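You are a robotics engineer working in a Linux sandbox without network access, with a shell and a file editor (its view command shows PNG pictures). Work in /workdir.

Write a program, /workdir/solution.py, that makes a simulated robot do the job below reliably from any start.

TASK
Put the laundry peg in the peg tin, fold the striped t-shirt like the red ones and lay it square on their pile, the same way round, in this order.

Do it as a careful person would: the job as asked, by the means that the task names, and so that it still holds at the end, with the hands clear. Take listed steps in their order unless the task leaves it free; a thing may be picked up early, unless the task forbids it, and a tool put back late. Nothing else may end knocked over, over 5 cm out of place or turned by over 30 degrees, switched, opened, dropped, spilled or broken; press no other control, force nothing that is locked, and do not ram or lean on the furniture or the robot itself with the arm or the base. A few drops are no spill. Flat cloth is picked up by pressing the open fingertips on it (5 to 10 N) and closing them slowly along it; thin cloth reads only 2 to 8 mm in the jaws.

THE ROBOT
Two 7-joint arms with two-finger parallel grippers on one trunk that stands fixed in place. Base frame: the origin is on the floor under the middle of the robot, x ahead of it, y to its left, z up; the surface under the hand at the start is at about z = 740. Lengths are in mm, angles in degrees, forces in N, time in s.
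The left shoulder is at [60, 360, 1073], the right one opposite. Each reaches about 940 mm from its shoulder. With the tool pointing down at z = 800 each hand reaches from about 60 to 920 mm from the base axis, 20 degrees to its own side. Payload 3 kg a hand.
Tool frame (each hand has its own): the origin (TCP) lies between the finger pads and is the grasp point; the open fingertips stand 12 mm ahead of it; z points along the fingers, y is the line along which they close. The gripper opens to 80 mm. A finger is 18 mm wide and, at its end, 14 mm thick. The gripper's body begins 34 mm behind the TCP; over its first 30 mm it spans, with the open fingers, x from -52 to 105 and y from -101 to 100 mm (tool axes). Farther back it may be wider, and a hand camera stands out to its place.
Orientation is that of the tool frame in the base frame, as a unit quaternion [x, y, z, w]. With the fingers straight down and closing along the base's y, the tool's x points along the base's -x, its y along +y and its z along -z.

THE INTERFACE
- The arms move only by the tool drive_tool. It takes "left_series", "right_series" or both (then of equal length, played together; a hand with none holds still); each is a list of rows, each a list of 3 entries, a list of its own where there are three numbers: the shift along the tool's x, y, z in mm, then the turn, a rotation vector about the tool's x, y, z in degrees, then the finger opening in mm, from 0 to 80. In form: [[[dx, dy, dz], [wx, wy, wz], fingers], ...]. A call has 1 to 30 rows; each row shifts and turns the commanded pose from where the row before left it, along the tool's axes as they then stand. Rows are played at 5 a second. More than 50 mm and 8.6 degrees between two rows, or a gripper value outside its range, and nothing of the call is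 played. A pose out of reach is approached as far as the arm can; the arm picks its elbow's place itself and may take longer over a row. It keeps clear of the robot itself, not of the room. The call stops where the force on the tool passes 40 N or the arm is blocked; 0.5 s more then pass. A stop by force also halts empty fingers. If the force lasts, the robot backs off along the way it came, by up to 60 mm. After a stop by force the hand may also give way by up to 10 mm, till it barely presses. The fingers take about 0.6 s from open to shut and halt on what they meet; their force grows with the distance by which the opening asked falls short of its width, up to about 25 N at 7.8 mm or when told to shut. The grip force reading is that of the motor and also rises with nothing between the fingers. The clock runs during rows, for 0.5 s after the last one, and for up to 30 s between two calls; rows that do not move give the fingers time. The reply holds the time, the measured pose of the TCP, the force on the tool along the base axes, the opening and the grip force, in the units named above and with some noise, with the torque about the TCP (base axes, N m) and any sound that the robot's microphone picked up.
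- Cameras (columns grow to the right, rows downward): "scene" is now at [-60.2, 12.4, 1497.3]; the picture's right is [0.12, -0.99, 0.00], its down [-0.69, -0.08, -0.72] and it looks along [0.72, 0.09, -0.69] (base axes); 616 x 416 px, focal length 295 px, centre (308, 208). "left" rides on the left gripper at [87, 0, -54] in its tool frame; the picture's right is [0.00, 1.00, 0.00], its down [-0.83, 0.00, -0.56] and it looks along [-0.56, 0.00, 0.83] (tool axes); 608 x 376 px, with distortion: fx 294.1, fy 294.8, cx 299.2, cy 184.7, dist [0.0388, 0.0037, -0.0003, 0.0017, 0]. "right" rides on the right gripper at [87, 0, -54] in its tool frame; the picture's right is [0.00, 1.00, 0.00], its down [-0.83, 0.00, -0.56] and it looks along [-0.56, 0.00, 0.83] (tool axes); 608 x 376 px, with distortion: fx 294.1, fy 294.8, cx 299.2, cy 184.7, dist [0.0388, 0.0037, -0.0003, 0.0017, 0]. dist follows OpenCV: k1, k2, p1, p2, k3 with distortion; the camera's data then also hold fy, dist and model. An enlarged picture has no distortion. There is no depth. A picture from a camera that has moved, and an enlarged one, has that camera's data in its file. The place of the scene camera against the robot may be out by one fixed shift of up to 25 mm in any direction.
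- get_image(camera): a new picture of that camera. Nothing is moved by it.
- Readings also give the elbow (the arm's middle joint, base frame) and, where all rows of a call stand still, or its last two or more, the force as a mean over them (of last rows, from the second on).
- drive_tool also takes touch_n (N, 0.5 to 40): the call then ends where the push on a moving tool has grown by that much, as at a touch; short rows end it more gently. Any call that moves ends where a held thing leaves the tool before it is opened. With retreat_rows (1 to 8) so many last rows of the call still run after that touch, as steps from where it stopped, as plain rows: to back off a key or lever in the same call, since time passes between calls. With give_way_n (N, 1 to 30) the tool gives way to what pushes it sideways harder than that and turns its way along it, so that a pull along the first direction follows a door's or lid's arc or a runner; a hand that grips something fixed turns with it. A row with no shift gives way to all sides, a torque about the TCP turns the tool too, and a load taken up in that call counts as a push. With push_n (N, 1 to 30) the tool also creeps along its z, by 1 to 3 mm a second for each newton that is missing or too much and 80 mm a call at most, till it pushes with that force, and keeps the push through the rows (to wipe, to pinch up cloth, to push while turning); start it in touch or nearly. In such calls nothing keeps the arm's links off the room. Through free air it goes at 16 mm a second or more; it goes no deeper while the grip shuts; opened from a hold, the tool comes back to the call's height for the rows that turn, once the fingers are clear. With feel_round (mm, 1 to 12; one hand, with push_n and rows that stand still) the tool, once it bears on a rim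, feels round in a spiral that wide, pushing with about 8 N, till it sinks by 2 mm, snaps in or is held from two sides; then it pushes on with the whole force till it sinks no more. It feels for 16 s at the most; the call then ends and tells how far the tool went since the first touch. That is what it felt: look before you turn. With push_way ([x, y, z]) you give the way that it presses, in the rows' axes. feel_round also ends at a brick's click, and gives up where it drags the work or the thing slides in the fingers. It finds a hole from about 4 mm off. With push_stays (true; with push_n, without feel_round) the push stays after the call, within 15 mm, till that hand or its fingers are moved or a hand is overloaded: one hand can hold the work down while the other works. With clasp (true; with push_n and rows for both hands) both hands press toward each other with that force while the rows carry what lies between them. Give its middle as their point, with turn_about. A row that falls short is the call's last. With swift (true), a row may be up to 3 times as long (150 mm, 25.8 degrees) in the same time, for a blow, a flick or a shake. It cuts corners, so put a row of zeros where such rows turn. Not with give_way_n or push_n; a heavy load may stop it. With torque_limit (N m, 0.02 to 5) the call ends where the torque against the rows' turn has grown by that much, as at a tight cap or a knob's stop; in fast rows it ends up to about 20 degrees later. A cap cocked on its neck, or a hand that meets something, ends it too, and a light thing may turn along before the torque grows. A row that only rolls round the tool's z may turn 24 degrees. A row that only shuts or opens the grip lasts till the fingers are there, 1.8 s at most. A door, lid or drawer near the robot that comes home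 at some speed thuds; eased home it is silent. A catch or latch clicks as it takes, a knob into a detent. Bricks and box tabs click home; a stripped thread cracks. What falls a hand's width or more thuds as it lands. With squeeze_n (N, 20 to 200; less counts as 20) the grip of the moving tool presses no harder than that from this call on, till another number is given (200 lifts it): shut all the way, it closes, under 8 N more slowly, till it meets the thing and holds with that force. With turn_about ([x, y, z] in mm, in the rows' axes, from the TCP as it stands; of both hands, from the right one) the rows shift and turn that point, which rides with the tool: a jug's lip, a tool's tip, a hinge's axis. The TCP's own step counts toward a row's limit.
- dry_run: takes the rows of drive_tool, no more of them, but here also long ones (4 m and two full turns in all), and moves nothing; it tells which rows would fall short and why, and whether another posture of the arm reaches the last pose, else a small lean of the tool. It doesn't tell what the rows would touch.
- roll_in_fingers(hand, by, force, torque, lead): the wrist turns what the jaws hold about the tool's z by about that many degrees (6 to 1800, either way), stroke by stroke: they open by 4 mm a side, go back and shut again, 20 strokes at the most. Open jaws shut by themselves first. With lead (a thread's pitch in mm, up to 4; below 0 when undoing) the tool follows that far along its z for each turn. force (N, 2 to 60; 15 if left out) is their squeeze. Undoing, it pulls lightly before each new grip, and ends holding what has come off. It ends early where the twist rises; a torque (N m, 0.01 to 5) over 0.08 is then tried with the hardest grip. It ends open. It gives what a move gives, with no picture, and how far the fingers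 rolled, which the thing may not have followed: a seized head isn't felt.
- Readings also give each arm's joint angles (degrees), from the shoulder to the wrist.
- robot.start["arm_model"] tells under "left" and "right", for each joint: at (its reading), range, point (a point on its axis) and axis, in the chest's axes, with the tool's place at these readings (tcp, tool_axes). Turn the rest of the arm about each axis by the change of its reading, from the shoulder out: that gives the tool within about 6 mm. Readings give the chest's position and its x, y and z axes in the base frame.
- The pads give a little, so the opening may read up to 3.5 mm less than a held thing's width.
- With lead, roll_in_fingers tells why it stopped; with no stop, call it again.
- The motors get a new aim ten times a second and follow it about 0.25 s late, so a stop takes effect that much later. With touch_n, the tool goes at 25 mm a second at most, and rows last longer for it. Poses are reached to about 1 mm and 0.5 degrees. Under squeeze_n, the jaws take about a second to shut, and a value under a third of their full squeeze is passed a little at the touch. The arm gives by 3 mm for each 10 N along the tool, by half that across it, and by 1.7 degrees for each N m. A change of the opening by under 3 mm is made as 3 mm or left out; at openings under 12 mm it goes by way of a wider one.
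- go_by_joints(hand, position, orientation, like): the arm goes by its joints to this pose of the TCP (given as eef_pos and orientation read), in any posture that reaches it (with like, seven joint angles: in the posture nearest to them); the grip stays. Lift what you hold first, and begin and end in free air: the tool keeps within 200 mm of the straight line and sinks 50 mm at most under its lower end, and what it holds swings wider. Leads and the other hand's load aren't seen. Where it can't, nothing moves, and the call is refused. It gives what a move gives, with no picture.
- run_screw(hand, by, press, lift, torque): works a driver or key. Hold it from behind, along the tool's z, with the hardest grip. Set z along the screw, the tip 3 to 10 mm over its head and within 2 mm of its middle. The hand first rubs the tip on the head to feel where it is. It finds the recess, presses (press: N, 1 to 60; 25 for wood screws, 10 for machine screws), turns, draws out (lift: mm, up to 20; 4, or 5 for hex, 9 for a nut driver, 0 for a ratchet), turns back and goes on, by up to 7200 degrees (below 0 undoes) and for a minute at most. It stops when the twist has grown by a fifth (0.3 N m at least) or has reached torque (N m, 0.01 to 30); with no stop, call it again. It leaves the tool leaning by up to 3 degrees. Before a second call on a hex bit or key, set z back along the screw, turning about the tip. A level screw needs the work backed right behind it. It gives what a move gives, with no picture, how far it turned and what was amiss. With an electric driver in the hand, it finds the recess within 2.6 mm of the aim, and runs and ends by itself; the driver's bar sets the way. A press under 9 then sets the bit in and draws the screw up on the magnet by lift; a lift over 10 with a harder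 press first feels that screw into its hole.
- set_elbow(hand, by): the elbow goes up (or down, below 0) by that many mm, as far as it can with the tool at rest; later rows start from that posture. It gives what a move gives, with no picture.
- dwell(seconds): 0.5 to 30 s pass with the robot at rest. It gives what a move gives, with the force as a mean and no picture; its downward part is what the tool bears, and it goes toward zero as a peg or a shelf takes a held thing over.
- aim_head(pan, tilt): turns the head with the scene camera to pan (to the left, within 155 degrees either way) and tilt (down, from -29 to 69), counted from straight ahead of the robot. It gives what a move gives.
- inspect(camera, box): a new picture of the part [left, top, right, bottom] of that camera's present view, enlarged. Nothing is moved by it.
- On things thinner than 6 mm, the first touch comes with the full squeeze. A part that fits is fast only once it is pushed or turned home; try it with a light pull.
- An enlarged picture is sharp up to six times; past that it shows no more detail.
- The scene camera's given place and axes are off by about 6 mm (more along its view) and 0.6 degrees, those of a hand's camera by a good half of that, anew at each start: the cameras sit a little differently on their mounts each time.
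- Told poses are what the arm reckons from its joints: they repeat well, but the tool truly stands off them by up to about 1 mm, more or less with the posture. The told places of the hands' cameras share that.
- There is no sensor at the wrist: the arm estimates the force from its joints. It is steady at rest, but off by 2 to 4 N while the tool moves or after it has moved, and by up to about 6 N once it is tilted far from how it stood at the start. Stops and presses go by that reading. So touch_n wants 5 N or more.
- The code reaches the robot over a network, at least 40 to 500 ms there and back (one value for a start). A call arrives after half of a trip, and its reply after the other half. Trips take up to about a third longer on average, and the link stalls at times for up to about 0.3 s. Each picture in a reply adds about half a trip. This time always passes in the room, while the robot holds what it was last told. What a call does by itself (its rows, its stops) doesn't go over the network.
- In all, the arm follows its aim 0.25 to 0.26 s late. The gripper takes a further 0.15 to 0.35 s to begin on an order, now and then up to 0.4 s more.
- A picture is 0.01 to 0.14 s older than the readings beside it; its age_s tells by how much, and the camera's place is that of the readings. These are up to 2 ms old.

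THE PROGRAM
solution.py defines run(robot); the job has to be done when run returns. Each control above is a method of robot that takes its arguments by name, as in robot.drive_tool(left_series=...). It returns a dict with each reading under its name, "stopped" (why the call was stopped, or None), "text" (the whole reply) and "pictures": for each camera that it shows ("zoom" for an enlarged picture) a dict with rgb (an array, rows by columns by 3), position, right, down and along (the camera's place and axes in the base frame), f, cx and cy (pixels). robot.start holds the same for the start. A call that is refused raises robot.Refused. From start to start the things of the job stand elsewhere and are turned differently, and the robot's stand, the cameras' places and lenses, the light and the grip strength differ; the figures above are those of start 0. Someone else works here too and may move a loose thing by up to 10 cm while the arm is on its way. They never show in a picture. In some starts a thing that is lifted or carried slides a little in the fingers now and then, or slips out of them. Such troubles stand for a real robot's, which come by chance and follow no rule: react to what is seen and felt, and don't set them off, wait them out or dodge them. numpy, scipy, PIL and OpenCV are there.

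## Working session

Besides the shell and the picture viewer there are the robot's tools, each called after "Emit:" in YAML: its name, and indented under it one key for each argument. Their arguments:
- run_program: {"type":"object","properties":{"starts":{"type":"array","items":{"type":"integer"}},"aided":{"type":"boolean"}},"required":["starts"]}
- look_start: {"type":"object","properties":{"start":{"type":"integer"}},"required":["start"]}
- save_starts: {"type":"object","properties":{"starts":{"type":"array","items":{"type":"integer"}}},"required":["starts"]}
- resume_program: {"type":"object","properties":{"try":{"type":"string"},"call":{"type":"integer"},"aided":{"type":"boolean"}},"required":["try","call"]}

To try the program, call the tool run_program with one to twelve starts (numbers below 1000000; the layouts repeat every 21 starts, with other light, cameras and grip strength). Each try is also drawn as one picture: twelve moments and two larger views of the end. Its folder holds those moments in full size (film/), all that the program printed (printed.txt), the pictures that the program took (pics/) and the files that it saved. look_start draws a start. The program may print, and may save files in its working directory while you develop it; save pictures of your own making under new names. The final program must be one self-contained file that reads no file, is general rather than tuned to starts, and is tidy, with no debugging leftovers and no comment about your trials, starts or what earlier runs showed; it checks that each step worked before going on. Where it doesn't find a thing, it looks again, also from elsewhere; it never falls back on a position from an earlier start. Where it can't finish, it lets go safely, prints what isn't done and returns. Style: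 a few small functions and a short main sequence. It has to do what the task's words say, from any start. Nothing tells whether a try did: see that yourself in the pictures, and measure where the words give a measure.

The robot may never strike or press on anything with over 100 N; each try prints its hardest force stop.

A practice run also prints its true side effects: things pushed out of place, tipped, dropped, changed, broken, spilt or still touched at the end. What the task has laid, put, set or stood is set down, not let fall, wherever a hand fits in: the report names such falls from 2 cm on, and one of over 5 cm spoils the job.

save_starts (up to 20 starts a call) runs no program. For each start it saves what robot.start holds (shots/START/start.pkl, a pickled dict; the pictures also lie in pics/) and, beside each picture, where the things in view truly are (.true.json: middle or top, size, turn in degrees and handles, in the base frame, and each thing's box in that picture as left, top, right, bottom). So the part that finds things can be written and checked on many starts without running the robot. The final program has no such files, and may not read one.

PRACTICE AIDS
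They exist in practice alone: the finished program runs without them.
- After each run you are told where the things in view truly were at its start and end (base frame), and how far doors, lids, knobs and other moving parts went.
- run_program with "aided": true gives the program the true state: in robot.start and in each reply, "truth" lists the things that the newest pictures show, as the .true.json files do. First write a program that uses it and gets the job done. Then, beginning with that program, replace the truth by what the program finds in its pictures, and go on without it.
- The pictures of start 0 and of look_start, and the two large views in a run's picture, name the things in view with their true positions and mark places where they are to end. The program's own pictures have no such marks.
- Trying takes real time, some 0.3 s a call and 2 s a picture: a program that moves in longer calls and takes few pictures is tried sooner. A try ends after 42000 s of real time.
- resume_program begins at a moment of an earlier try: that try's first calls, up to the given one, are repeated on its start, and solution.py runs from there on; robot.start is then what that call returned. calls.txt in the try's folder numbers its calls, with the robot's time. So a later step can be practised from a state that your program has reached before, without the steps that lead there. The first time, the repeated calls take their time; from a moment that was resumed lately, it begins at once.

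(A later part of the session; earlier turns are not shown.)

```bash
cd /workdir; cat src/c_move.py
```

```text
# ---------------------------------------------------------------- moving

Aim = namedtuple('Aim', 'place turn opening', defaults=[None])


def shoulder(hand):
    return np.array([60.0, 360.0 * SIDE[hand], 1073.0])


def outward(hand, place):
    return heading(np.asarray(place)[:2] - shoulder(hand)[:2])


def tilt(lean, toward):
    return Rotation.from_rotvec(lean * np.append(way(toward - 90), 0), degrees=True)


def upright(yaw, lean=0.0, toward=0.0):
    """Fingers down and closing across the heading yaw, then leant with their tips toward another heading."""
    return tilt(lean, toward) * Rotation.from_euler('z', yaw, degrees=True) * Rotation.from_quat([0, 1, 0, 0])


def stretch(hand, aim):
    """How far the wrist is from the shoulder; the arm is straight at about 715."""
    fingers = aim.turn.apply([0, 0, 1])
    d = aim.place - 207 * fingers - shoulder(hand)
    return np.hypot(d @ fingers, np.linalg.norm(d - (d @ fingers) * fingers) - 88)


def first_in_reach(hand, aims, limit):
    aims = list(aims)
    return next((a for a in aims if stretch(hand, a) < limit), None) or min(aims, key=lambda a: stretch(hand, a))


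def in_air(hand, place, yaw, opening=None, most=75):
    """The hand at this place, leaning outward no more than the reach asks for."""
    place = np.array(place, float)
    return first_in_reach(hand, (Aim(place, upright(yaw, lean, outward(hand, place)), opening)
                                 for lean in range(0, most + 1, 3)), 690)


def on_table(hand, spot, yaw):
    """The hand with both fingertips level on the table: it turns off the yaw asked if leaning isn't enough."""
    place, out = np.append(spot, TABLE + TIPS), outward(hand, spot)
    yaws = [out + np.clip(wrap(yaw - out), -limit, limit) for limit in range(180, -1, -10)]
    return first_in_reach(hand, (Aim(place, upright(yaw, lean, yaw + np.clip(wrap(out - yaw), -10, 10)))
                                 for yaw in yaws for lean in range(0, 21, 2)), 704)


def leaning_out(hand, place, turn, least=0.0, opening=None):
    """The hand at this place and turned like this, then leant outward as far as the reach asks for."""
    return first_in_reach(hand, (Aim(place, tilt(lean, outward(hand, place)) * turn, opening)
                                 for lean in np.arange(least, 76, 2)), 702)


def side_by_side(places):
    """Both hands close together, the right one farther out, leaning so that their wrists keep clear of each other."""
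    left, right = places['left'], places['right']
    axis, duck, dodge = heading(right - left), np.clip((left[2] - 830) / 5, 0, 15), np.clip((left[1] + 40) / 130, 0, 1)
    near = leaning_out('left', left, upright(axis - 30, 20, axis - 30), duck)
    far = [Aim(right, upright(axis, lean, axis)) for lean in range(-20, 0, 2)] + [leaning_out('right', right, upright(axis))]
    return {'right': first_in_reach('right', far, 702),
            'left': near._replace(turn=tilt(-20 * dodge, 90) * tilt(5 * dodge, 0) * near.turn)}


def along_crease(far, places, lean=0.0, opening=None):
    """Both hands square to the crease between them and leaning about it, with their cameras outward."""
    axis = heading(places[far] - places[OTHER[far]])
    turns = {far: upright(axis + 180), OTHER[far]: upright(axis, 20, axis)}
    return {hand: leaning_out(hand, place, tilt(lean, axis - 90) * turns[hand], 0, opening) for hand, place in places.items()}


def farthest_x(hand, y, radius):
    return shoulder(hand)[0] + np.sqrt(radius ** 2 - (y - shoulder(hand)[1]) ** 2)


def raised(aim, by, opening=None):
    return Aim(aim.place + [0, 0, by], aim.turn, opening)


def looking_at(hand, spot, height, yaw=0.0):
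    """The hand with its camera this high over the table and looking down at the spot."""
    def aim(lean):
        turn = upright(yaw, -lean, yaw)
        ray = turn.apply([-0.40, 0, 0.92])
        return Aim(np.append(spot, TABLE) + ray * height / ray[2] - turn.apply(CAMERA), turn, 80)
    return first_in_reach(hand, map(aim, np.arange(min(15, (height - 170) / 20), -31, -3)), 690)


def between(start, end, step):
    """The aims of the hands, row by row, on their straight way from start to end."""
    shift = {hand: end[hand].place - start[hand].place for hand in end}
    turn = {hand: (start[hand].turn.inv() * end[hand].turn).as_rotvec(degrees=True) for hand in end}
    swing = 17.0 if step > 50 else 8.4
    count = int(max(max(np.linalg.norm(shift[hand]) / step, np.linalg.norm(turn[hand]) / swing) for hand in end)) + 1
    return [{hand: Aim(start[hand].place + share * shift[hand],
                       start[hand].turn * Rotation.from_rotvec(share * turn[hand], degrees=True), end[hand].opening)
             for hand in end} for share in np.arange(1, count + 1) / count]


class Arms:
    def __init__(self, robot):
        self.robot, self.readings = robot, dict(robot.start)
        self.opening = {hand: 80.0 for hand in SIDE}
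        self.camera = robot.start['pictures']['scene']
        self.newest = 'left'           # the hand that pinched last

    def call(self, control, **arguments):
        reply = getattr(self.robot, control)(**arguments)
        self.readings.update(reply)
        return reply

    def now(self, hand):
        return Aim(np.array(self.readings[hand + '_eef_pos']), Rotation.from_quat(self.readings[hand + '_orientation']))

    def width(self, hand):
        return self.readings[hand + '_width']

    def holds(self, hand):
        return self.opening[hand] == 0 and self.width(hand) > 0.9 and self.readings[hand + '_grasp_force'] > 1.2

    def late(self, needed=0):
        return self.readings['time_s'] + needed > PATIENCE

    def holding(self):
        return [hand for hand in SIDE if self.holds(hand)]

    def play(self, stations, **options):
        """One call that takes the hands to these stations, a row for each. Returns why it was stopped, if it was."""
        series = {}
        for hand in stations[0]:
            aims = [self.now(hand)] + [station[hand] for station in stations]
            series[hand + '_series'] = [[at.turn.inv().apply(to.place - at.place).tolist(),
                                         (at.turn.inv() * to.turn).as_rotvec(degrees=True).tolist(), to.opening]
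                                        for at, to in zip(aims, aims[1:])]
        return self.call('drive_tool', **series, **options)['stopped']

    def move(self, paths, step=47.0, rest=0, **options):
        """Take the hands together through their aims. Returns whether a touch that was asked for ended it."""
        paths = {hand: [path] if isinstance(path, Aim) else path for hand, path in paths.items()}
        todo = [{hand: self.now(hand) for hand in paths}]
        for leg in range(max(map(len, paths.values())) + rest):
            aims = {hand: path[min(leg, len(path) - 1)] for hand, path in paths.items()}
            self.opening.update({hand: float(aim.opening) for hand, aim in aims.items() if aim.opening is not None})
            todo += between(todo[-1], {hand: aim._replace(opening=self.opening[hand]) for hand, aim in aims.items()}, step)
        if step > 50:
            options['swift'] = True
        del todo[0]
        while todo:
            stopped = self.play((between({h: self.now(h) for h in paths}, todo[0], step) + todo[1:])[:30], **options)
            if stopped and 'touch_n' in options and 'asked' in stopped:
                return True
            if stopped:
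                raise (Slip if 'held thing left' in stopped else Trouble)(stopped)
            gaps = [sum(np.linalg.norm(aims[h].place - self.now(h).place) for h in paths) for aims in todo[:30]]
            cut_short = len(paths) > 1 and 'push_n' not in options and gaps[-1] > 14      # one arm waited for the other
            del todo[:np.argmin(gaps) + 1 if cut_short else 30]
        return False

    def travel(self, paths):
        """A brisk move through free air."""
        self.move(paths, step=95.0, rest=1)

    def carry(self, paths, **options):
        """A move that checks that every hand that was shut still holds something afterwards."""
        touched = self.move(paths, **options)
        if any(self.opening[hand] == 0 and not self.holds(hand) for hand in paths):
            raise Slip('it slipped out of the fingers')
        return touched

    def pinch(self, aims, opening, height, inward=None):
        """Press the open fingertips on cloth that is this high at most, and shut them along it.

        At an edge, the finger that is farther inward stays where it is. A hand that misses tries once more.
        """
        inward = {hand: np.append(inward[hand] if inward else (0, 0), 0) for hand in aims}
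        for approach in ((65, 65, 25, 0), (20, 20, 0)):
            self.move({hand: [raised(aim, height + z, opening) for z in approach] for hand, aim in aims.items()}, step=95)
            paths = {hand: [self.now(hand)] * (3 + int(height / 2.6)) for hand in aims}
            self.move({hand: path + [Aim(path[0].place + opening / 2 * inward[hand], path[0].turn, 0)]
                       for hand, path in paths.items()}, push_n=7)
            if not all(map(self.holds, aims)):
                self.call('dwell', seconds=0.5)
            self.newest = list(aims)[-1]
            aims = {hand: aim._replace(place=aim.place + 4 * inward[hand]) for hand, aim in aims.items() if not self.holds(hand)}
            opening += 10
            if not aims:
                return
        raise Slip('the fingers took no cloth')

    def unwind(self, hand, aim):
        """Go there with the elbow up again, if it has drifted to where it gets in the other arm's way."""
        if np.abs(self.readings[hand + '_joint angles'][2:5:2]).max() > 25:
            try:
                self.call('go_by_joints', hand=hand, position=aim.place.tolist(), orientation=aim.turn.as_quat().tolist(),
                          like=[-26, -35, 0, 150, 0, 60, -26])
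            except self.robot.Refused:
                pass

    def picture(self, camera):
        return self.call('get_image', camera=camera)['pictures'][camera]

    def turn_head(self, pan, tilt):
        self.call('aim_head', pan=pan, tilt=tilt)
        self.camera = self.picture('scene')

    def scene(self, corners):
        """The scene camera's enlarged picture of the room between these points."""
        col, row = project(self.camera, corners)
        rows, cols = self.camera['rgb'].shape[:2]
        box = np.clip([col.min(), row.min(), col.max(), row.max()], 0, [cols, rows] * 2)
        return self.call('inspect', camera='scene', box=box.astype(int).tolist())['pictures']['zoom']
```

```bash
cd /workdir; head -c 29000 src/d_job.py
```

```text
# ---------------------------------------------------------------- the table

class Table:
    """Where things are: the near edge, the tin, the pile and the free stretch between them."""

    def __init__(self, arms):
        self.tin = self.pile = self.home = None
        park(arms)
        for pan in (0, -25, 25):
            arms.turn_head(pan, 44)
            view = survey(arms)
            self.tin = self.tin or find_box(view, view.blue, 125, 85)
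            self.pile = self.pile or find_box(view, view.red, *FOLDED)
            if self.tin and self.pile:
                break
        else:
            raise Trouble('the tin or the pile is not in view')
        if pan:
            arms.turn_head(0, 44)
        self.edge = find_edge(view) + 35
        self.middle = self.free_middle()
        self.edge = find_edge(look_down(arms, self))

    def room(self):
        """The least and the most y at which the shirt's middle leaves room for it on both sides."""
        side = np.abs(way(self.pile.angle)) @ FOLDED[::-1] / 2
        return self.pile.centre[1] + side + 255, self.tin.centre[1] - 288

    def free_middle(self, wish=None):
        low, high = self.room()
        wish = np.clip((low + high) / 2, -80, 0) if wish is None else wish
        return float(np.clip(wish, low, high)) if low < high else (low + high) / 2

    def height_under(self, aims, least):
        """How high things may stand where the hands come down."""
        near = [np.all(np.abs(Lie(box.centre, box.angle).own(aim.place[:2])) < [box.width / 2 + 42, box.length / 2 + 42])
                for box in (self.tin, self.pile) for aim in aims.values()]
        return 56 if any(near) else least

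    @property
    def near_hand(self):
        return 'left' if self.middle > 0 else 'right'


def park(arms):
    aims = {hand: in_air(hand, [380, 520 * SIDE[hand], 1100], 0, 80) for hand in SIDE}
    arms.travel(aims)
    for hand, aim in aims.items():
        arms.unwind(hand, aim)


def aside(table, hand, opening=80):
    return in_air(hand, [470, np.clip(table.middle + 450 * SIDE[hand], -520, 520), 1020], -45 * SIDE[hand], opening)


def survey(arms):
    picture = arms.scene([[x, y, TABLE] for x in (470, 1050) for y in (-760, 620)])
    return View(picture, (440, -800), (1080, 620), TABLE + 15, 2.5)


def look_at(arms, hand, spot, height, level, yaw=0.0, half=(220, 240), others=None):
    arms.travel({hand: looking_at(hand, spot, height, yaw), **(others or {})})
    return View(arms.picture(hand), np.subtract(spot, half), np.add(spot, half), level, 2.0 if height > 260 else 1.5)


def look_down(arms, table, height=530, level=TABLE + 5):
    """The whole free stretch from above."""
    hand = table.near_hand
    return look_at(arms, hand, (table.edge + 0.32 * height, table.middle), height, level, half=(0.6 * height, 400),
                   others={OTHER[hand]: aside(table, OTHER[hand])})


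def rise(arms, hands, by=110):
    """Let go and take the hands straight up."""
    arms.move({hand: [raised(arms.now(hand), 0, min(80, arms.width(hand) + 28)), raised(arms.now(hand), by)]
               for hand in hands})


def let_go(arms, table):
    """Bring whatever is still held down on the free stretch, and open."""
    held = arms.holding()
    free = [hand for hand in SIDE if hand not in held]
    if free:
        rise(arms, free, 60)
        arms.travel({hand: aside(table, hand) for hand in free})
    if held:
        apart = 110 * (len(held) - 1)
        spots = {hand: [table.edge + 140, table.middle + apart * SIDE[hand]] for hand in held}
        heights = (max(900, arms.now(held[0]).place[2]), TABLE + 60)
        arms.move({hand: [in_air(hand, spots[hand] + [z], -60 * SIDE[hand]) for z in heights] for hand in held})
        rise(arms, held)


# ---------------------------------------------------------------- the peg

def along(hand, box):
    """The yaw at which the fingers close across the box's length."""
    out = outward(hand, box.centre)
    return out + wrap(box.angle - out, 180)


def free_spot(view, table):
    """A place on the table that both hands reach, well clear of everything."""
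    room = distance_to(view, morph(larger_things(view), cv2.MORPH_OPEN, 3))
    spots = view.points(view.x > table.edge + 45)
    reach = np.maximum(*(np.linalg.norm(spots - shoulder(hand)[:2], axis=1) + 15 * SIDE[hand] for hand in SIDE))
    return spots[np.argmax(np.minimum(view.at(room, spots), 120) - 0.05 * reach - 999 * (reach > 775))]


def pick_peg(arms, table, hand, peg):
    """Returns False, with the peg untouched, if the fingers would land on the shirt."""
    for height in (290, 170):
        view = look_at(arms, hand, peg.centre, height, TABLE + 12, along(hand, peg),
                       others={OTHER[hand]: aside(table, OTHER[hand])})
        peg = find_peg(view)
        if peg is None:
            raise Trouble('the peg is not where it was')
    if view.at(distance_to(view, larger_things(view) & view.cloth), peg.centre + np.outer([-30, 30], way(peg.angle + 90))).min() < 10:
        return False
    grasp = in_air(hand, np.append(peg.centre, TABLE + TIPS + 4), along(hand, peg), most=18)
    arms.move({hand: raised(grasp, 28, 46)})
    arms.move({hand: grasp}, touch_n=8)
    arms.carry({hand: [raised(arms.now(hand), 0, 0), raised(grasp, 30), raised(grasp, 115)]})
    return True


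def set_peg_down(arms, hand, spot, floor, yaw):
    aim = in_air(hand, np.append(spot, floor + TIPS + 4), yaw, most=9)
    arms.carry({hand: raised(aim, 40)})
    arms.carry({hand: aim}, touch_n=6)
    arms.move({hand: [raised(arms.now(hand), 0, arms.width(hand) + 14), raised(aim, 100)]})


def peg_in_tin(arms, table):
    view = look_at(arms, 'left', table.tin.centre, 220, TABLE + 14, along('left', table.tin))
    tin = find_box(view, view.blue, 125, 85)
    if tin is None:
        return False
    table.tin = tin
    inside = morph(view.hull(view.blue | (np.hypot(view.x - tin.centre[0], view.y - tin.centre[1]) < 45)),
                   cv2.MORPH_ERODE, view.size(12))
    return morph(inside & ~view.blue, cv2.MORPH_OPEN, view.size(6)).sum() * view.res ** 2 > 450


def bring_peg_to_tin(arms, table):
    hand = 'left'
    for height in (130, 60):
        yaw = along(hand, table.tin)
        arms.carry({hand: in_air(hand, np.append(table.tin.centre - 0.4 * height * way(yaw), TABLE + 50 + height), yaw)},
                   rest=1)
        view = View(arms.picture(hand), table.tin.centre - 220, table.tin.centre + 220, TABLE + 33, 1.5)
        table.tin = find_box(view, view.blue, 125, 85) or table.tin
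    set_peg_down(arms, hand, table.tin.centre, TABLE + 4, along(hand, table.tin))


def put_peg_in_tin(arms, table):
    """Only the left hand reaches the tin: the right one brings it a peg that lies too far off."""
    for attempt in range(7):
        try:
            park(arms)
            view = survey(arms)
            peg = find_peg(view) or find_peg(look_down(arms, table))
            if peg is None and peg_in_tin(arms, table):
                return
            hand = 'left' if peg and np.linalg.norm(peg.centre - shoulder('left')[:2]) < 775 else 'right'
            if peg is None or not pick_peg(arms, table, hand, peg):
                move_shirt(arms, table, table.middle + (120 if attempt % 2 == 0 else -100))
            elif hand == 'right':
                spot = free_spot(view, table)
                arms.carry({hand: in_air(hand, np.append(spot, TABLE + 130), 60)})
                set_peg_down(arms, hand, spot, TABLE, 60)
            else:
                bring_peg_to_tin(arms, table)
                if peg_in_tin(arms, table):
                    return
        except Trouble as trouble:
            print('peg:', trouble)
            let_go(arms, table)
    raise Trouble('the peg is not in the tin')


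def move_shirt(arms, table, y):
    """Lift the shirt off whatever it covers, and let it down in a heap at this y."""
    hand, x = pinch_corner(arms, table), table.edge + 165
    places = [arms.now(hand).place + [0, 0, 200], [x, y, 1270], [x, y, TABLE + 70]]
    arms.carry({hand: [in_air(hand, place, facing(hand)) for place in places]})
    rise(arms, [hand])


# ---------------------------------------------------------------- opening the shirt

def facing(hand):
    """The yaw at which two hands hold a sheet between them, their cameras outward."""
    return -90.0 * SIDE[hand]


def pinch_at(arms, table, hand, spot, yaw, opening=32, height=10):
    aims = {hand: on_table(hand, spot, yaw)}
    arms.pinch(aims, opening, table.height_under(aims, height))


def pinch_corner(arms, table):
    """Take the shirt by the corner that sticks out at its near left. Plain cloth, near the collar, is for the left hand."""
    view = look_down(arms, table)
    clear_of_tin = np.hypot(view.x - table.tin.centre[0], view.y - table.tin.centre[1]) > 115
    mask = view.shirt(clear_of_tin & (view.x > table.edge))
    tip = farthest_tip(view.points(mask), way(120), 36)
    hand = 'left' if abs(view.at(view.stripes(mask), tip)) < 0.5 else 'right'
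    hand = hand if np.linalg.norm(tip - shoulder(hand)[:2]) < 805 else OTHER[hand]
    arms.travel({OTHER[hand]: aside(table, OTHER[hand])})
    pinch_at(arms, table, hand, tip, 30 if hand == 'right' else -60, 36, 20)
    return hand


def take_far_corner(arms, table, keeper):
    """Let the shirt hang from one hand, draw it out on the table, and pinch the trailing corner with the other."""
    hand, side, x = OTHER[keeper], SIDE[keeper], table.edge + 135
    places = [np.append(arms.now(keeper).place[:2], max(arms.now(keeper).place[2], TABLE + 145)),
              [x, table.middle - 60 * side, 1300]]
    arms.carry({keeper: [in_air(keeper, place, facing(keeper)) for place in places], hand: aside(table, hand)}, step=70)
    places = [[x, table.middle - 150 * side, 1270], [x, table.middle + 270 * side, 885]]
    arms.carry({keeper: [in_air(keeper, place, facing(keeper)) for place in places]})
    view = look_at(arms, hand, (x, table.middle - 50 * side), 340, TABLE + 5, facing(hand), half=(200, 290))
    pinch_at(arms, table, hand, farthest_tip(view.points(view.shirt(view.x > table.edge)), [0, -side], 30), facing(hand))


def sheet(table, x, height, span):
    return {hand: in_air(hand, [x, table.middle + SIDE[hand] * span / 2, TABLE + height], facing(hand)) for hand in SIDE}


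def span_of(arms):
    return np.linalg.norm(arms.now('left').place - arms.now('right').place)


def hang_taut(arms, table):
    """Lift the shirt with both hands, draw it taut and see how it hangs."""
    x, height = table.edge + 150, 475
    aims = sheet(table, x, height, max(span_of(arms) - 5, 270))
    arms.carry({hand: [raised(arms.now(hand), 70), aim] for hand, aim in aims.items()})
    arms.carry(sheet(table, x, height, 560), step=10, touch_n=5)
    span = span_of(arms)
    low, high = (TABLE, table.middle - span / 2 - 100), (TABLE + height - 20, table.middle + span / 2 + 100)
    picture = arms.scene([[x, y, z] for z in (low[0], high[0] + 60) for y in (low[1], high[1])])
    return Hang(View(picture, low, high, x, 2.5, upright=True), arms.now('left').place, span)


TAKES = [('hem', (148, 7), (0.7, -0.7), 0),             # places on the rim to move a hand to: the part, its (u, v),
         ('sleeve', (186, 358), (0.57, 0.82), 0),       # the way out of the cloth, and how much worse it serves
         ('sleeve', (140, 384), (0.43, 0.9), 30),
         ('sleeve', (100, 399), (0.36, 0.93), 70)]


def nearest_grip(own):
    """Which part of the shirt this (u, v) is nearest to, on which side, and how near."""
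    side = np.sign(own[0]) or 1.0
    gaps = {part: np.linalg.norm(own * [side, 1] - grip) for part, grip in GRIPS.items()}
    part = min(gaps, key=gaps.get)
    return part, side, gaps[part]


def hangs_by_one_side(hang):
    """Whether the left hand has a sleeve, and the right one the hem corner on the same side."""
    parts, sides, gaps = zip(*map(nearest_grip, hang.ends))
    near = [gap < 80 or (abs(u) > 75 and v > 360) for gap, (u, v) in zip(gaps, hang.ends)]
    return hang.misfit < MISFIT and parts == tuple(PARTS.values()) and sides[0] == sides[1] and all(near)


def next_grip(hang):
    """The hand that keeps its hold, and the free-hanging (s, d) for the other, with the way out of the cloth there."""
    options = []
    ring = 20 * way(np.arange(0, 360, 45)).T
    for keeper, at in (('left', 0), ('right', hang.span)):
        kept, kept_side, gap = nearest_grip(hang.grips[keeper])
        for (part, own, out, worse), side in ((take, side) for take in TAKES for side in (1, -1)):
            place, beyond = (hang.place((own + mm * np.array(out)) * [side, 1]) for mm in (0, 20))
            if place[1] > 130 and abs(place[0] - at) > 130 and hang.layers(place + ring).max() < 2:
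                diagonal = int(side != kept_side)
                changes_left = 2 if part == kept else diagonal if kept == PARTS[keeper] else 4 - diagonal
                cost = worse + (gap if kept == 'hem' else 30 + 3 * gap) + 150 * changes_left
                options.append((cost, keeper, place, beyond - place))
    return min(options, key=lambda option: option[0])[1:] if options else None


def regrip(arms, table, hang, keeper, place, out):
    """Lay the hanging part on the table, trailing toward the robot, and move one hand to this place on it."""
    hand, span = OTHER[keeper], hang.span - 25
    x = min(table.edge + max(hang.depth, place[1] + 30), *(farthest_x(h, table.middle + SIDE[h] * span / 2, 860) for h in SIDE))
    start, end = sheet(table, x - hang.depth - 25, hang.depth + 25, span), sheet(table, x, 85, span)
    arms.carry({h: [start[h], end[h]] for h in SIDE})
    rise(arms, [hand], 60)
    expected = np.array([x + 45 - place[1], table.middle + span * (0.5 - place[0] / hang.span)])
    view = look_at(arms, hand, (table.edge + 110, expected[1]), 340, TABLE + 5, facing(hand), half=(190, 260))
    spot = farthest_tip(view.points(view.shirt(view.x > table.edge)), -out[::-1], 34, expected)
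    spot[0] = max(spot[0], table.edge + 22)
    pinch_at(arms, table, hand, spot, heading(arms.now(keeper).place[:2] - spot))


def change_grip(arms, table, hang):
    """Move one hand to a better place on the shirt, or just give up the older grip if none is in sight."""
    choice = next_grip(hang) if hang.misfit < MISFIT else None
    if choice:
        regrip(arms, table, hang, *choice)
    else:
        hand = OTHER[arms.newest]
        arms.move({hand: raised(arms.now(hand), 0, 40)}, rest=2)


def hold_one_side(arms, table):
    """Take the shirt up and change grips till it hangs by one side. Returns how it hangs and the number of changes."""
    changes = 0
    while not arms.late():
        held = arms.holding()
        try:
            if not held:
                pinch_corner(arms, table)
            elif len(held) == 1:
                take_far_corner(arms, table, held[0])
            else:
                hang = hang_taut(arms, table)
                if hangs_by_one_side(hang):
                    return hang, changes
                change_grip(arms, table, hang)
        except Slip:
            free_empty_hands(arms)
        changes += 1
    raise Trouble('the shirt does not come to lie flat')


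def free_empty_hands(arms):
    empty = [hand for hand in SIDE if not arms.holds(hand)]
    if empty:
        rise(arms, empty, 70)


# ---------------------------------------------------------------- folding

def in_turn(*aims):
    return {hand: [both[hand] for both in aims] for hand in aims[0]}


def fold_over(arms, creases, reaches, heights, pose):
    """Carry the held edge over the crease and let go.

    For each hand: a point of the crease, the way on from it, and the height of the cloth on which the edge lands.
    pose gives the hands' aims for their places, in the air or once the edge is down.
    """
    def aims(ahead, up, beyond=0, lift=0, opening=None):
        places = {hand: np.append(creases[hand] + ahead * reach + (beyond - 0.8 * heights[hand] * (up == 0)) * unit(reach),
                                  TABLE + TIPS + heights[hand] + up * np.linalg.norm(reach) + lift)
                  for hand, reach in reaches.items()}
        return {hand: aim._replace(opening=opening) for hand, aim in pose(places, up == 0).items()}
    gap = 17 + max(map(arms.width, SIDE))
    arms.carry(in_turn(aims(-1, 0.03), aims(-0.6, 0.52), aims(0, 0.8), aims(0.55, 0.55), aims(1, 0, 0, 4)), step=35)
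    arms.move(in_turn(*[aims(1, 0, 0, 0, gap)] * 3, aims(1, 0, 26), aims(1, 0, 34, 100)), step=35)


def fold_side(arms, lie, grips, side):
    """Fold the near (-1) or far (1) side, held at these (u, v), onto the shirt. The far sleeve lands on the near one."""
    inward, turn = -side * lie.axes[0], lie.angle - 90
    creases = {'left': CREASE, 'right': CREASE - 7 * (side > 0)}          # the hem end spreads when it is carried

    def pose(places, down):
        return {hand: Aim(place, upright(facing(hand) + turn, -14, heading(inward))) if down
                else in_air(hand, place, facing(hand) + turn, most=20) for hand, place in places.items()}
    fold_over(arms, {hand: lie.place([side * creases[hand], v]) for hand, (_, v) in grips.items()},
              {hand: (u - creases[hand]) * inward for hand, (u, _) in grips.items()},
              {'left': 27 if side > 0 else 14, 'right': 14}, pose)


JAW = 40.0                         # the opening for taking an edge


def lay_across(arms, table, hang, exact):
    """Lay the shirt down toward the robot and fold the side that is held back over it."""
    u = {hand: GRIPS[part][0] if exact else np.clip(abs(hang.grips[hand][0]), 120, CORNERS[part][0] - 20)
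         for hand, part in PARTS.items()}
    run = np.sqrt((span_of(arms) - 14) ** 2 - (u['left'] - u['right']) ** 2)
    grips = {'left': (u['left'], GRIPS['hem'][1] + run), 'right': (u['right'], GRIPS['hem'][1])}
    y = table.free_middle(-44) - LENGTH / 2
    far = min(farthest_x(hand, y + v, 895) for hand, (_, v) in grips.items())
    x = min(table.edge + CREASE + 20, 652, far - 240,
            farthest_x('left', y + GRIPS['sleeve'][1], 832) - GRIPS['sleeve'][0] - JAW / 2)
    lie, paths = Lie((x, y), 90), {}
    for hand, (u, v) in grips.items():
        end = np.append(lie.place([6 - u, v]), TABLE + TIPS + 20)
        top = np.array([min(far, x + 285), end[1], TABLE + TIPS + 262 + u])
        paths[hand] = [in_air(hand, place, facing(hand)) for place in (top, top, top, (top + end) / 2, end)]
    arms.carry(paths)
    fold_side(arms, lie, grips, -1)
    return lie


def pinch_far_side(arms, table, points, lies, to_fold):
    """Take the far edge by the sleeve and by the hem. To fold the sleeve, take it nearer to its tip."""
    aims, inward = {}, {}
    for hand, part in PARTS.items():
        lie = lies[part]
        u, v = GRIPS[part] + [JAW / 2, 0]
        if part == 'sleeve':
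            own, u = lie.own(points), u + 20 * to_fold
            v = min(v + 4, own[np.abs(own[:, 0] - u) < 5, 1].max(initial=v - 20 * to_fold) - 15)
        x, y = lie.place([u, v])
        aims[hand] = on_table(hand, [min(x, farthest_x(hand, y, 835)), y], facing(hand) + lie.angle - 90)
        inward[hand] = -lie.axes[0]
    arms.pinch(aims, JAW, table.height_under(aims, 10), inward)


def lies_true(points, lie, lies):
    """Whether the far corners and the collar are where the near crease says they should be."""
    hem, sleeve = (lie.own(lies[part].place(corner)) - corner for part, corner in CORNERS.items())
    return np.all(np.abs([*hem, *(sleeve + [9, 10]), neck_offset(lie.own(points))]) < [30, 35, 36, 50, 22])


def fold_sides(arms, table):
    """Turn the shirt over till it lies flat on its front, and fold both sides in."""
    uneven = 0
    while True:
        hang, changes = hold_one_side(arms, table)
        exact = changes == 0 and max(nearest_grip(own)[2] for own in hang.ends) < 50
        try:
            guess = lay_across(arms, table, hang, exact)
            view = look_down(arms, table)
            mask = view.shirt()
            points = view.points(mask)
            lies = {part: corner_lie(points, guess, part) for part in CORNERS}
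            flat = flatness(view, mask, lies)
            uneven += int(flat < 0.6) + 2 * int(flat < 0.22)
            if uneven > 2:              # it is twisted in itself: let it hang from one corner again
                uneven = 0
                continue
            lie, crooked = near_crease(points, guess)
            ready = exact and hang.front and flat > 0.6 and crooked < 16 and lies_true(points, lie, lies)
            pinch_far_side(arms, table, points, lies, ready)
            if ready:
                return fold_side(arms, lie, {hand: (lie.own(arms.now(hand).place[:2])[0], 1.025 * GRIPS[part][1] - 4)
                                             for hand, part in PARTS.items()}, 1)
        except Slip:
            free_empty_hands(arms)


def pinch_right_end(arms, table, points, box, far, pose, inset, height):
    """Take both corners of the folded shirt's right end, this far in. Returns where each hand then is."""
    lie, spots = Lie(box.centre, box.angle), {}
    u, v = lie.own(points).T
    middle = np.percentile(u[v < 70 - box.length / 2], [2, 98]).mean()
    for hand, across in ((far, APART / 2), (OTHER[far], -APART / 2)):
        end = v[np.abs(u - middle - 0.9 * across) < 14].min(initial=25 - box.length / 2)
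        spots[hand] = lie.place([middle + across, end + inset])
    opening = inset + 15
    aims = pose({hand: np.append(spot - opening / 2 * lie.axes[1], TABLE + TIPS) for hand, spot in spots.items()})
    park(arms)
    arms.travel({hand: [aside(table, hand), Aim(aim.place + [0, 130 * SIDE[hand], 130], aim.turn)] for hand, aim in aims.items()})
    arms.pinch(aims, opening, table.height_under(aims, height), dict.fromkeys(SIDE, lie.axes[1]))
    return spots


def fold_in_half(arms, table):
    """Fold the hem half of the strip onto the collar half."""
    view = look_down(arms, table, 480, TABLE + 8)
    points = view.points(view.shirt())
    strip = outline_of(points, 90)
    if strip.length < 385 or abs(strip.width - FOLDED[1]) > 25 or bulge(points, strip) > 18:
        raise Trouble('the sides are not folded neatly')
    spots, leftward = pinch_right_end(arms, table, points, strip, 'right', side_by_side, 30, 13), way(strip.angle)
    crease = strip.centre + (strip.length / 2 - FOLDED[0] + 21) * leftward          # it will roll out a little when lifted
    reaches = {hand: (crease - spot) @ leftward * leftward for hand, spot in spots.items()}
    fold_over(arms, {hand: spots[hand] + reaches[hand] for hand in SIDE}, reaches, dict.fromkeys(SIDE, 22),
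              lambda places, _: side_by_side(places))


# ---------------------------------------------------------------- stacking

def look_at_pile(arms, table, level):
    return look_at(arms, 'right', table.pile.centre, 400, level, half=(260, 280), others={'left': aside(table, 'left')})


def find_pile(arms, table, covered=False):
    """See where the pile stands now; its angle is the heading of its collar end. Where it first stood is its home."""
    for _ in range(2):
        view = look_at_pile(arms, table, TABLE + (44 if covered else 34))
        box = find_box(view, view.footprint(view.red | (covered and view.cloth), 24), *FOLDED)
        if box:
            collar = table.pile.angle + wrap(box.angle - table.pile.angle, 90) if table.home else collar_heading(view, box)
            shortfall = 0 if covered else (FOLDED[0] - box.length) / 2 + 2
            table.pile = Box(box.centre + shortfall * way(wrap(collar, 180)), *FOLDED, collar)
            table.home = table.home or table.pile
            return table.pile
        park(arms)
        view = survey(arms)
        box = find_box(view, view.red | (covered and view.cloth & view.top), *FOLDED)
        table.pile = table.pile._replace(centre=(box or table.pile).centre)
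    raise Trouble('the pile is not in view')


def slide(arms, start, end):
    """Press the right hand's open fingertips on the pile, and draw it from one aim to the other."""
    arms.travel({'right': [raised(start, PILE_TOP - TABLE + z, 80) for z in (100, 30, 4)]})
    for _ in range(5):
        arms.move({'right': [arms.now('right')] * 5}, push_n=9)
        if arms.readings['right_contact_force'][2] > 4.5:
            break
    arms.move({'right': [arms.now('right')] * 3}, push_n=16)
    arms.move({'right': raised(end, arms.now('right').place[2] - end.place[2])}, step=14, push_n=16)
    rise(arms, ['right'])


def draw_pile(arms, table, spot):
    for _ in range(3):
        pile, yaw = table.pile, wrap(table.pile.angle, 180)
        slide(arms, on_table('right', pile.centre, yaw), on_table('right', spot, 10))
        table.pile = pile._replace(centre=spot, angle=pile.angle + 10 - yaw)
        if np.linalg.norm(find_pile(arms, table).centre - spot) < 35:
            return
    raise Trouble('the pile does not follow the hand')


def make_room(arms, table):
    """Draw the pile aside if it stands where the shirt is to be folded."""
    find_pile(arms, table)
    low, high = table.room()
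    middle = min(high, -80)
    if low > min(high + 10, -40):
        x, y = table.home.centre
        draw_pile(arms, table, np.array([x, min(y, middle - 380)]))
    table.middle = table.free_middle()


def push_pile(arms, pile, side, distance, turn):
    """Push the pile along an arc with both fingertips at its foot; side is the push's heading against the pile's."""
    def pile_at(done):
        angle = turn * done / distance
        return pile._replace(centre=pile.centre + done * way(pile.angle + side + angle / 2), angle=pile.angle + angle)

    def aim(done, back, up=0):
        toward = pile_at(done).angle + side
        spot = pile_at(done).centre - (FOLDED[int(side % 180 != 0)] / 2 + 12 + back) * way(toward)
        return Aim(np.append(spot, TABLE + 20 + up), upright(toward, 18, toward), 80)
    arms.travel({'right': [Aim(aim(0, 30, 150).place, upright(45)), aim(0, 30, 120), aim(0, 30, 50)]})
    if not arms.move({'right': aim(0, 28)}, touch_n=12):
        arms.move({'right': [aim(0, 5), aim(distance, 0)]}, step=12, touch_n=15)
    done = min(np.linspace(0, distance, 60), key=lambda d: np.linalg.norm(aim(d, 0).place[:2] - arms.now('right').place[:2]))
    arms.travel({'right': [aim(done, 30, 10), aim(done, 35, 120), Aim(aim(done, 35, 150).place, upright(45))]})
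    return pile_at(done)


def push_pile_home(arms, table, covered):
    """Push the pile back to its place: once from its side and once from its end, which share the turn."""
    for _ in range(3):
        pile, home = table.pile, table.home
        turn, share = wrap(home.angle - pile.angle), 0.5
        if np.linalg.norm(home.centre - pile.centre) < 30 and abs(turn) < 18:
            return
        for _ in range(6):
            ways = way(pile.angle + np.array([share * turn / 2 - 90, (1 + share) * turn / 2]))
            across, ahead = np.linalg.solve(ways, home.centre - pile.centre)
            share = abs(across) / (abs(across) + abs(ahead) + 1)
        for side, distance, part in ((-90, across, share), (0, ahead, 1 - share)):
            if abs(distance) > 12:
                table.pile = push_pile(arms, table.pile, side + 180 * (distance < 0), abs(distance), part * turn)
        find_pile(arms, table, covered)
    raise Trouble('the pile is not back in its place')


def carry_to_pile(arms, table, points):
    """Lift the folded shirt by its crease, turn its collar half the pile's way and draw it down onto the pile."""
    packet, pile = outline_of(points, 90), table.pile
    far, inset = 'left' if abs(wrap(pile.angle)) < 90 else 'right', 26
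    spots = pinch_right_end(arms, table, points, packet, far, lambda places: along_crease(far, places), inset, 19)
    start, axis = (spots['left'] + spots['right']) / 2, heading(spots[far] - spots[OTHER[far]])
    end, hang = pile.centre + (inset - 13 - packet.length / 2) * way(pile.angle), packet.length - inset
    top, turn = end + (hang + 35) * way(pile.angle), wrap(pile.angle + 90 - axis)

    def aims(middle, turned, z, lean=0, opening=None):
        half = APART / 2 * way(axis + turned * turn)
        places = {far: np.append(middle + half, z + TIPS), OTHER[far]: np.append(middle - half, z + TIPS)}
        return along_crease(far, places, lean, opening)

    def over(run, up, lean, opening=None):
        return aims(end + run * way(pile.angle), 1, PILE_TOP + up, lean, opening)
    arms.carry(in_turn(aims(start + [0, 30], 0, TABLE + 100), aims(start + [0, 30], 0.25, TABLE + 195),
                       aims(0.75 * start + 0.25 * top, 0.55, PILE_TOP + hang + 30, 10), over(hang + 35, hang + 27, 30)),
               step=30, rest=3)
    arms.carry(in_turn(over(hang - 8, hang - 20, 28), over(hang / 2, hang / 2 - 8, 22), over(35, 36, 20), over(0, 18, 20)), step=28)
    gap = 20 + max(map(arms.width, SIDE))
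    arms.move(in_turn(*[over(-9, 17, 20, gap)] * 3, over(-24, 60, 20), over(-30, 130, 0)), 
```

```bash
cd /workdir; tail -c +29001 src/d_job.py
```

```text
step=35)
    arms.travel({hand: Aim(arms.now(hand).place + [0, 130 * SIDE[hand], 60], arms.now(hand).turn) for hand in SIDE})
    park(arms)


def lay_on_pile(arms, table):
    view = look_down(arms, table, 400, TABLE + 16)
    points = view.points(view.shirt())
    packet = outline_of(points, 90)
    if abs(packet.length - FOLDED[0] + 12) > 30 or abs(packet.width - FOLDED[1]) > 27 or bulge(points, packet) > 20:
        raise Trouble('the shirt is not folded neatly')
    find_pile(arms, table)
    draw_pile(arms, table, np.array([min(table.edge + 122, 650), min(-240, packet.centre[1] - packet.length / 2 - 175)]))
    view = look_at(arms, 'left', packet.centre, 400, TABLE + 22, others={'right': aside(table, 'right')})
    carry_to_pile(arms, table, view.points(view.shirt()))


def packet_on_pile(arms, table):
    """The points that the folded shirt covers."""
    view = look_at_pile(arms, table, PILE_TOP + 14)
    return view.points(view.footprint(view.shirt(), 12))


def tuck_in(arms, lie, side, row, edge, line):
    """Push one side of the folded shirt from this edge back to the line, with the fingertips just above the pile."""
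    def aim(u, up=0):
        return Aim(np.append(lie.place([side * (u + 9), row]), PILE_TOP + TIPS + 3 + up), upright(wrap(lie.angle, 180) + 90), 30)
    arms.travel({'right': [aim(edge + 18, 120), aim(edge + 18, 20)]})
    arms.move({'right': [aim(edge + 18), aim(line - 13), aim(line - 13), aim(edge + 15)]}, step=14)      # it springs back
    arms.travel({'right': aim(edge + 15, 120)})


def square_up(arms, table):
    """Tuck in what sticks out at the folded shirt's sides. Returns whether it then lies square on the pile."""
    lie = Lie(table.pile.centre, table.pile.angle)
    points = packet_on_pile(arms, table)
    for _ in range(5):
        side, row, edge, line = sticking_out(lie.own(points))
        if not 8 < edge - line < 45:
            break
        tuck_in(arms, lie, side, row, edge, line)
        points = packet_on_pile(arms, table)
    packet = outline_of(points, lie.angle)
    return overhang(packet, table.pile) < 26 and bulge(points, packet) < 15


def covers_pile(arms, table):
    view = look_at_pile(arms, table, PILE_TOP)
    own = Lie(table.pile.centre, table.pile.angle).own(view.points(morph(view.cloth, cv2.MORPH_OPEN, view.size(10))))
    return np.all(np.abs(own) < np.add(FOLDED[::-1], 60) / 2, axis=1).sum() * view.res ** 2 > 600


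def fold_and_stack(arms, table):
    done = covered = False
    while not done and not arms.late(400 if covered else 100):
        try:
            if covered:
                move_shirt(arms, table, table.middle + 80)
            make_room(arms, table)
            fold_sides(arms, table)
            fold_in_half(arms, table)
            lay_on_pile(arms, table)
            done = square_up(arms, table)
        except Trouble as trouble:
            print('shirt:', trouble)
            let_go(arms, table)
        covered = done or covers_pile(arms, table)
    if table.home:
        push_pile_home(arms, table, covered)
    if not done:
        raise Trouble('the shirt does not lie neatly folded on the pile')


def run(robot):
    arms = Arms(robot)
    try:
        table = Table(arms)
        put_peg_in_tin(arms, table)
        fold_and_stack(arms, table)
    except Trouble as trouble:
        print('Not done:', trouble)
    park(arms)
```

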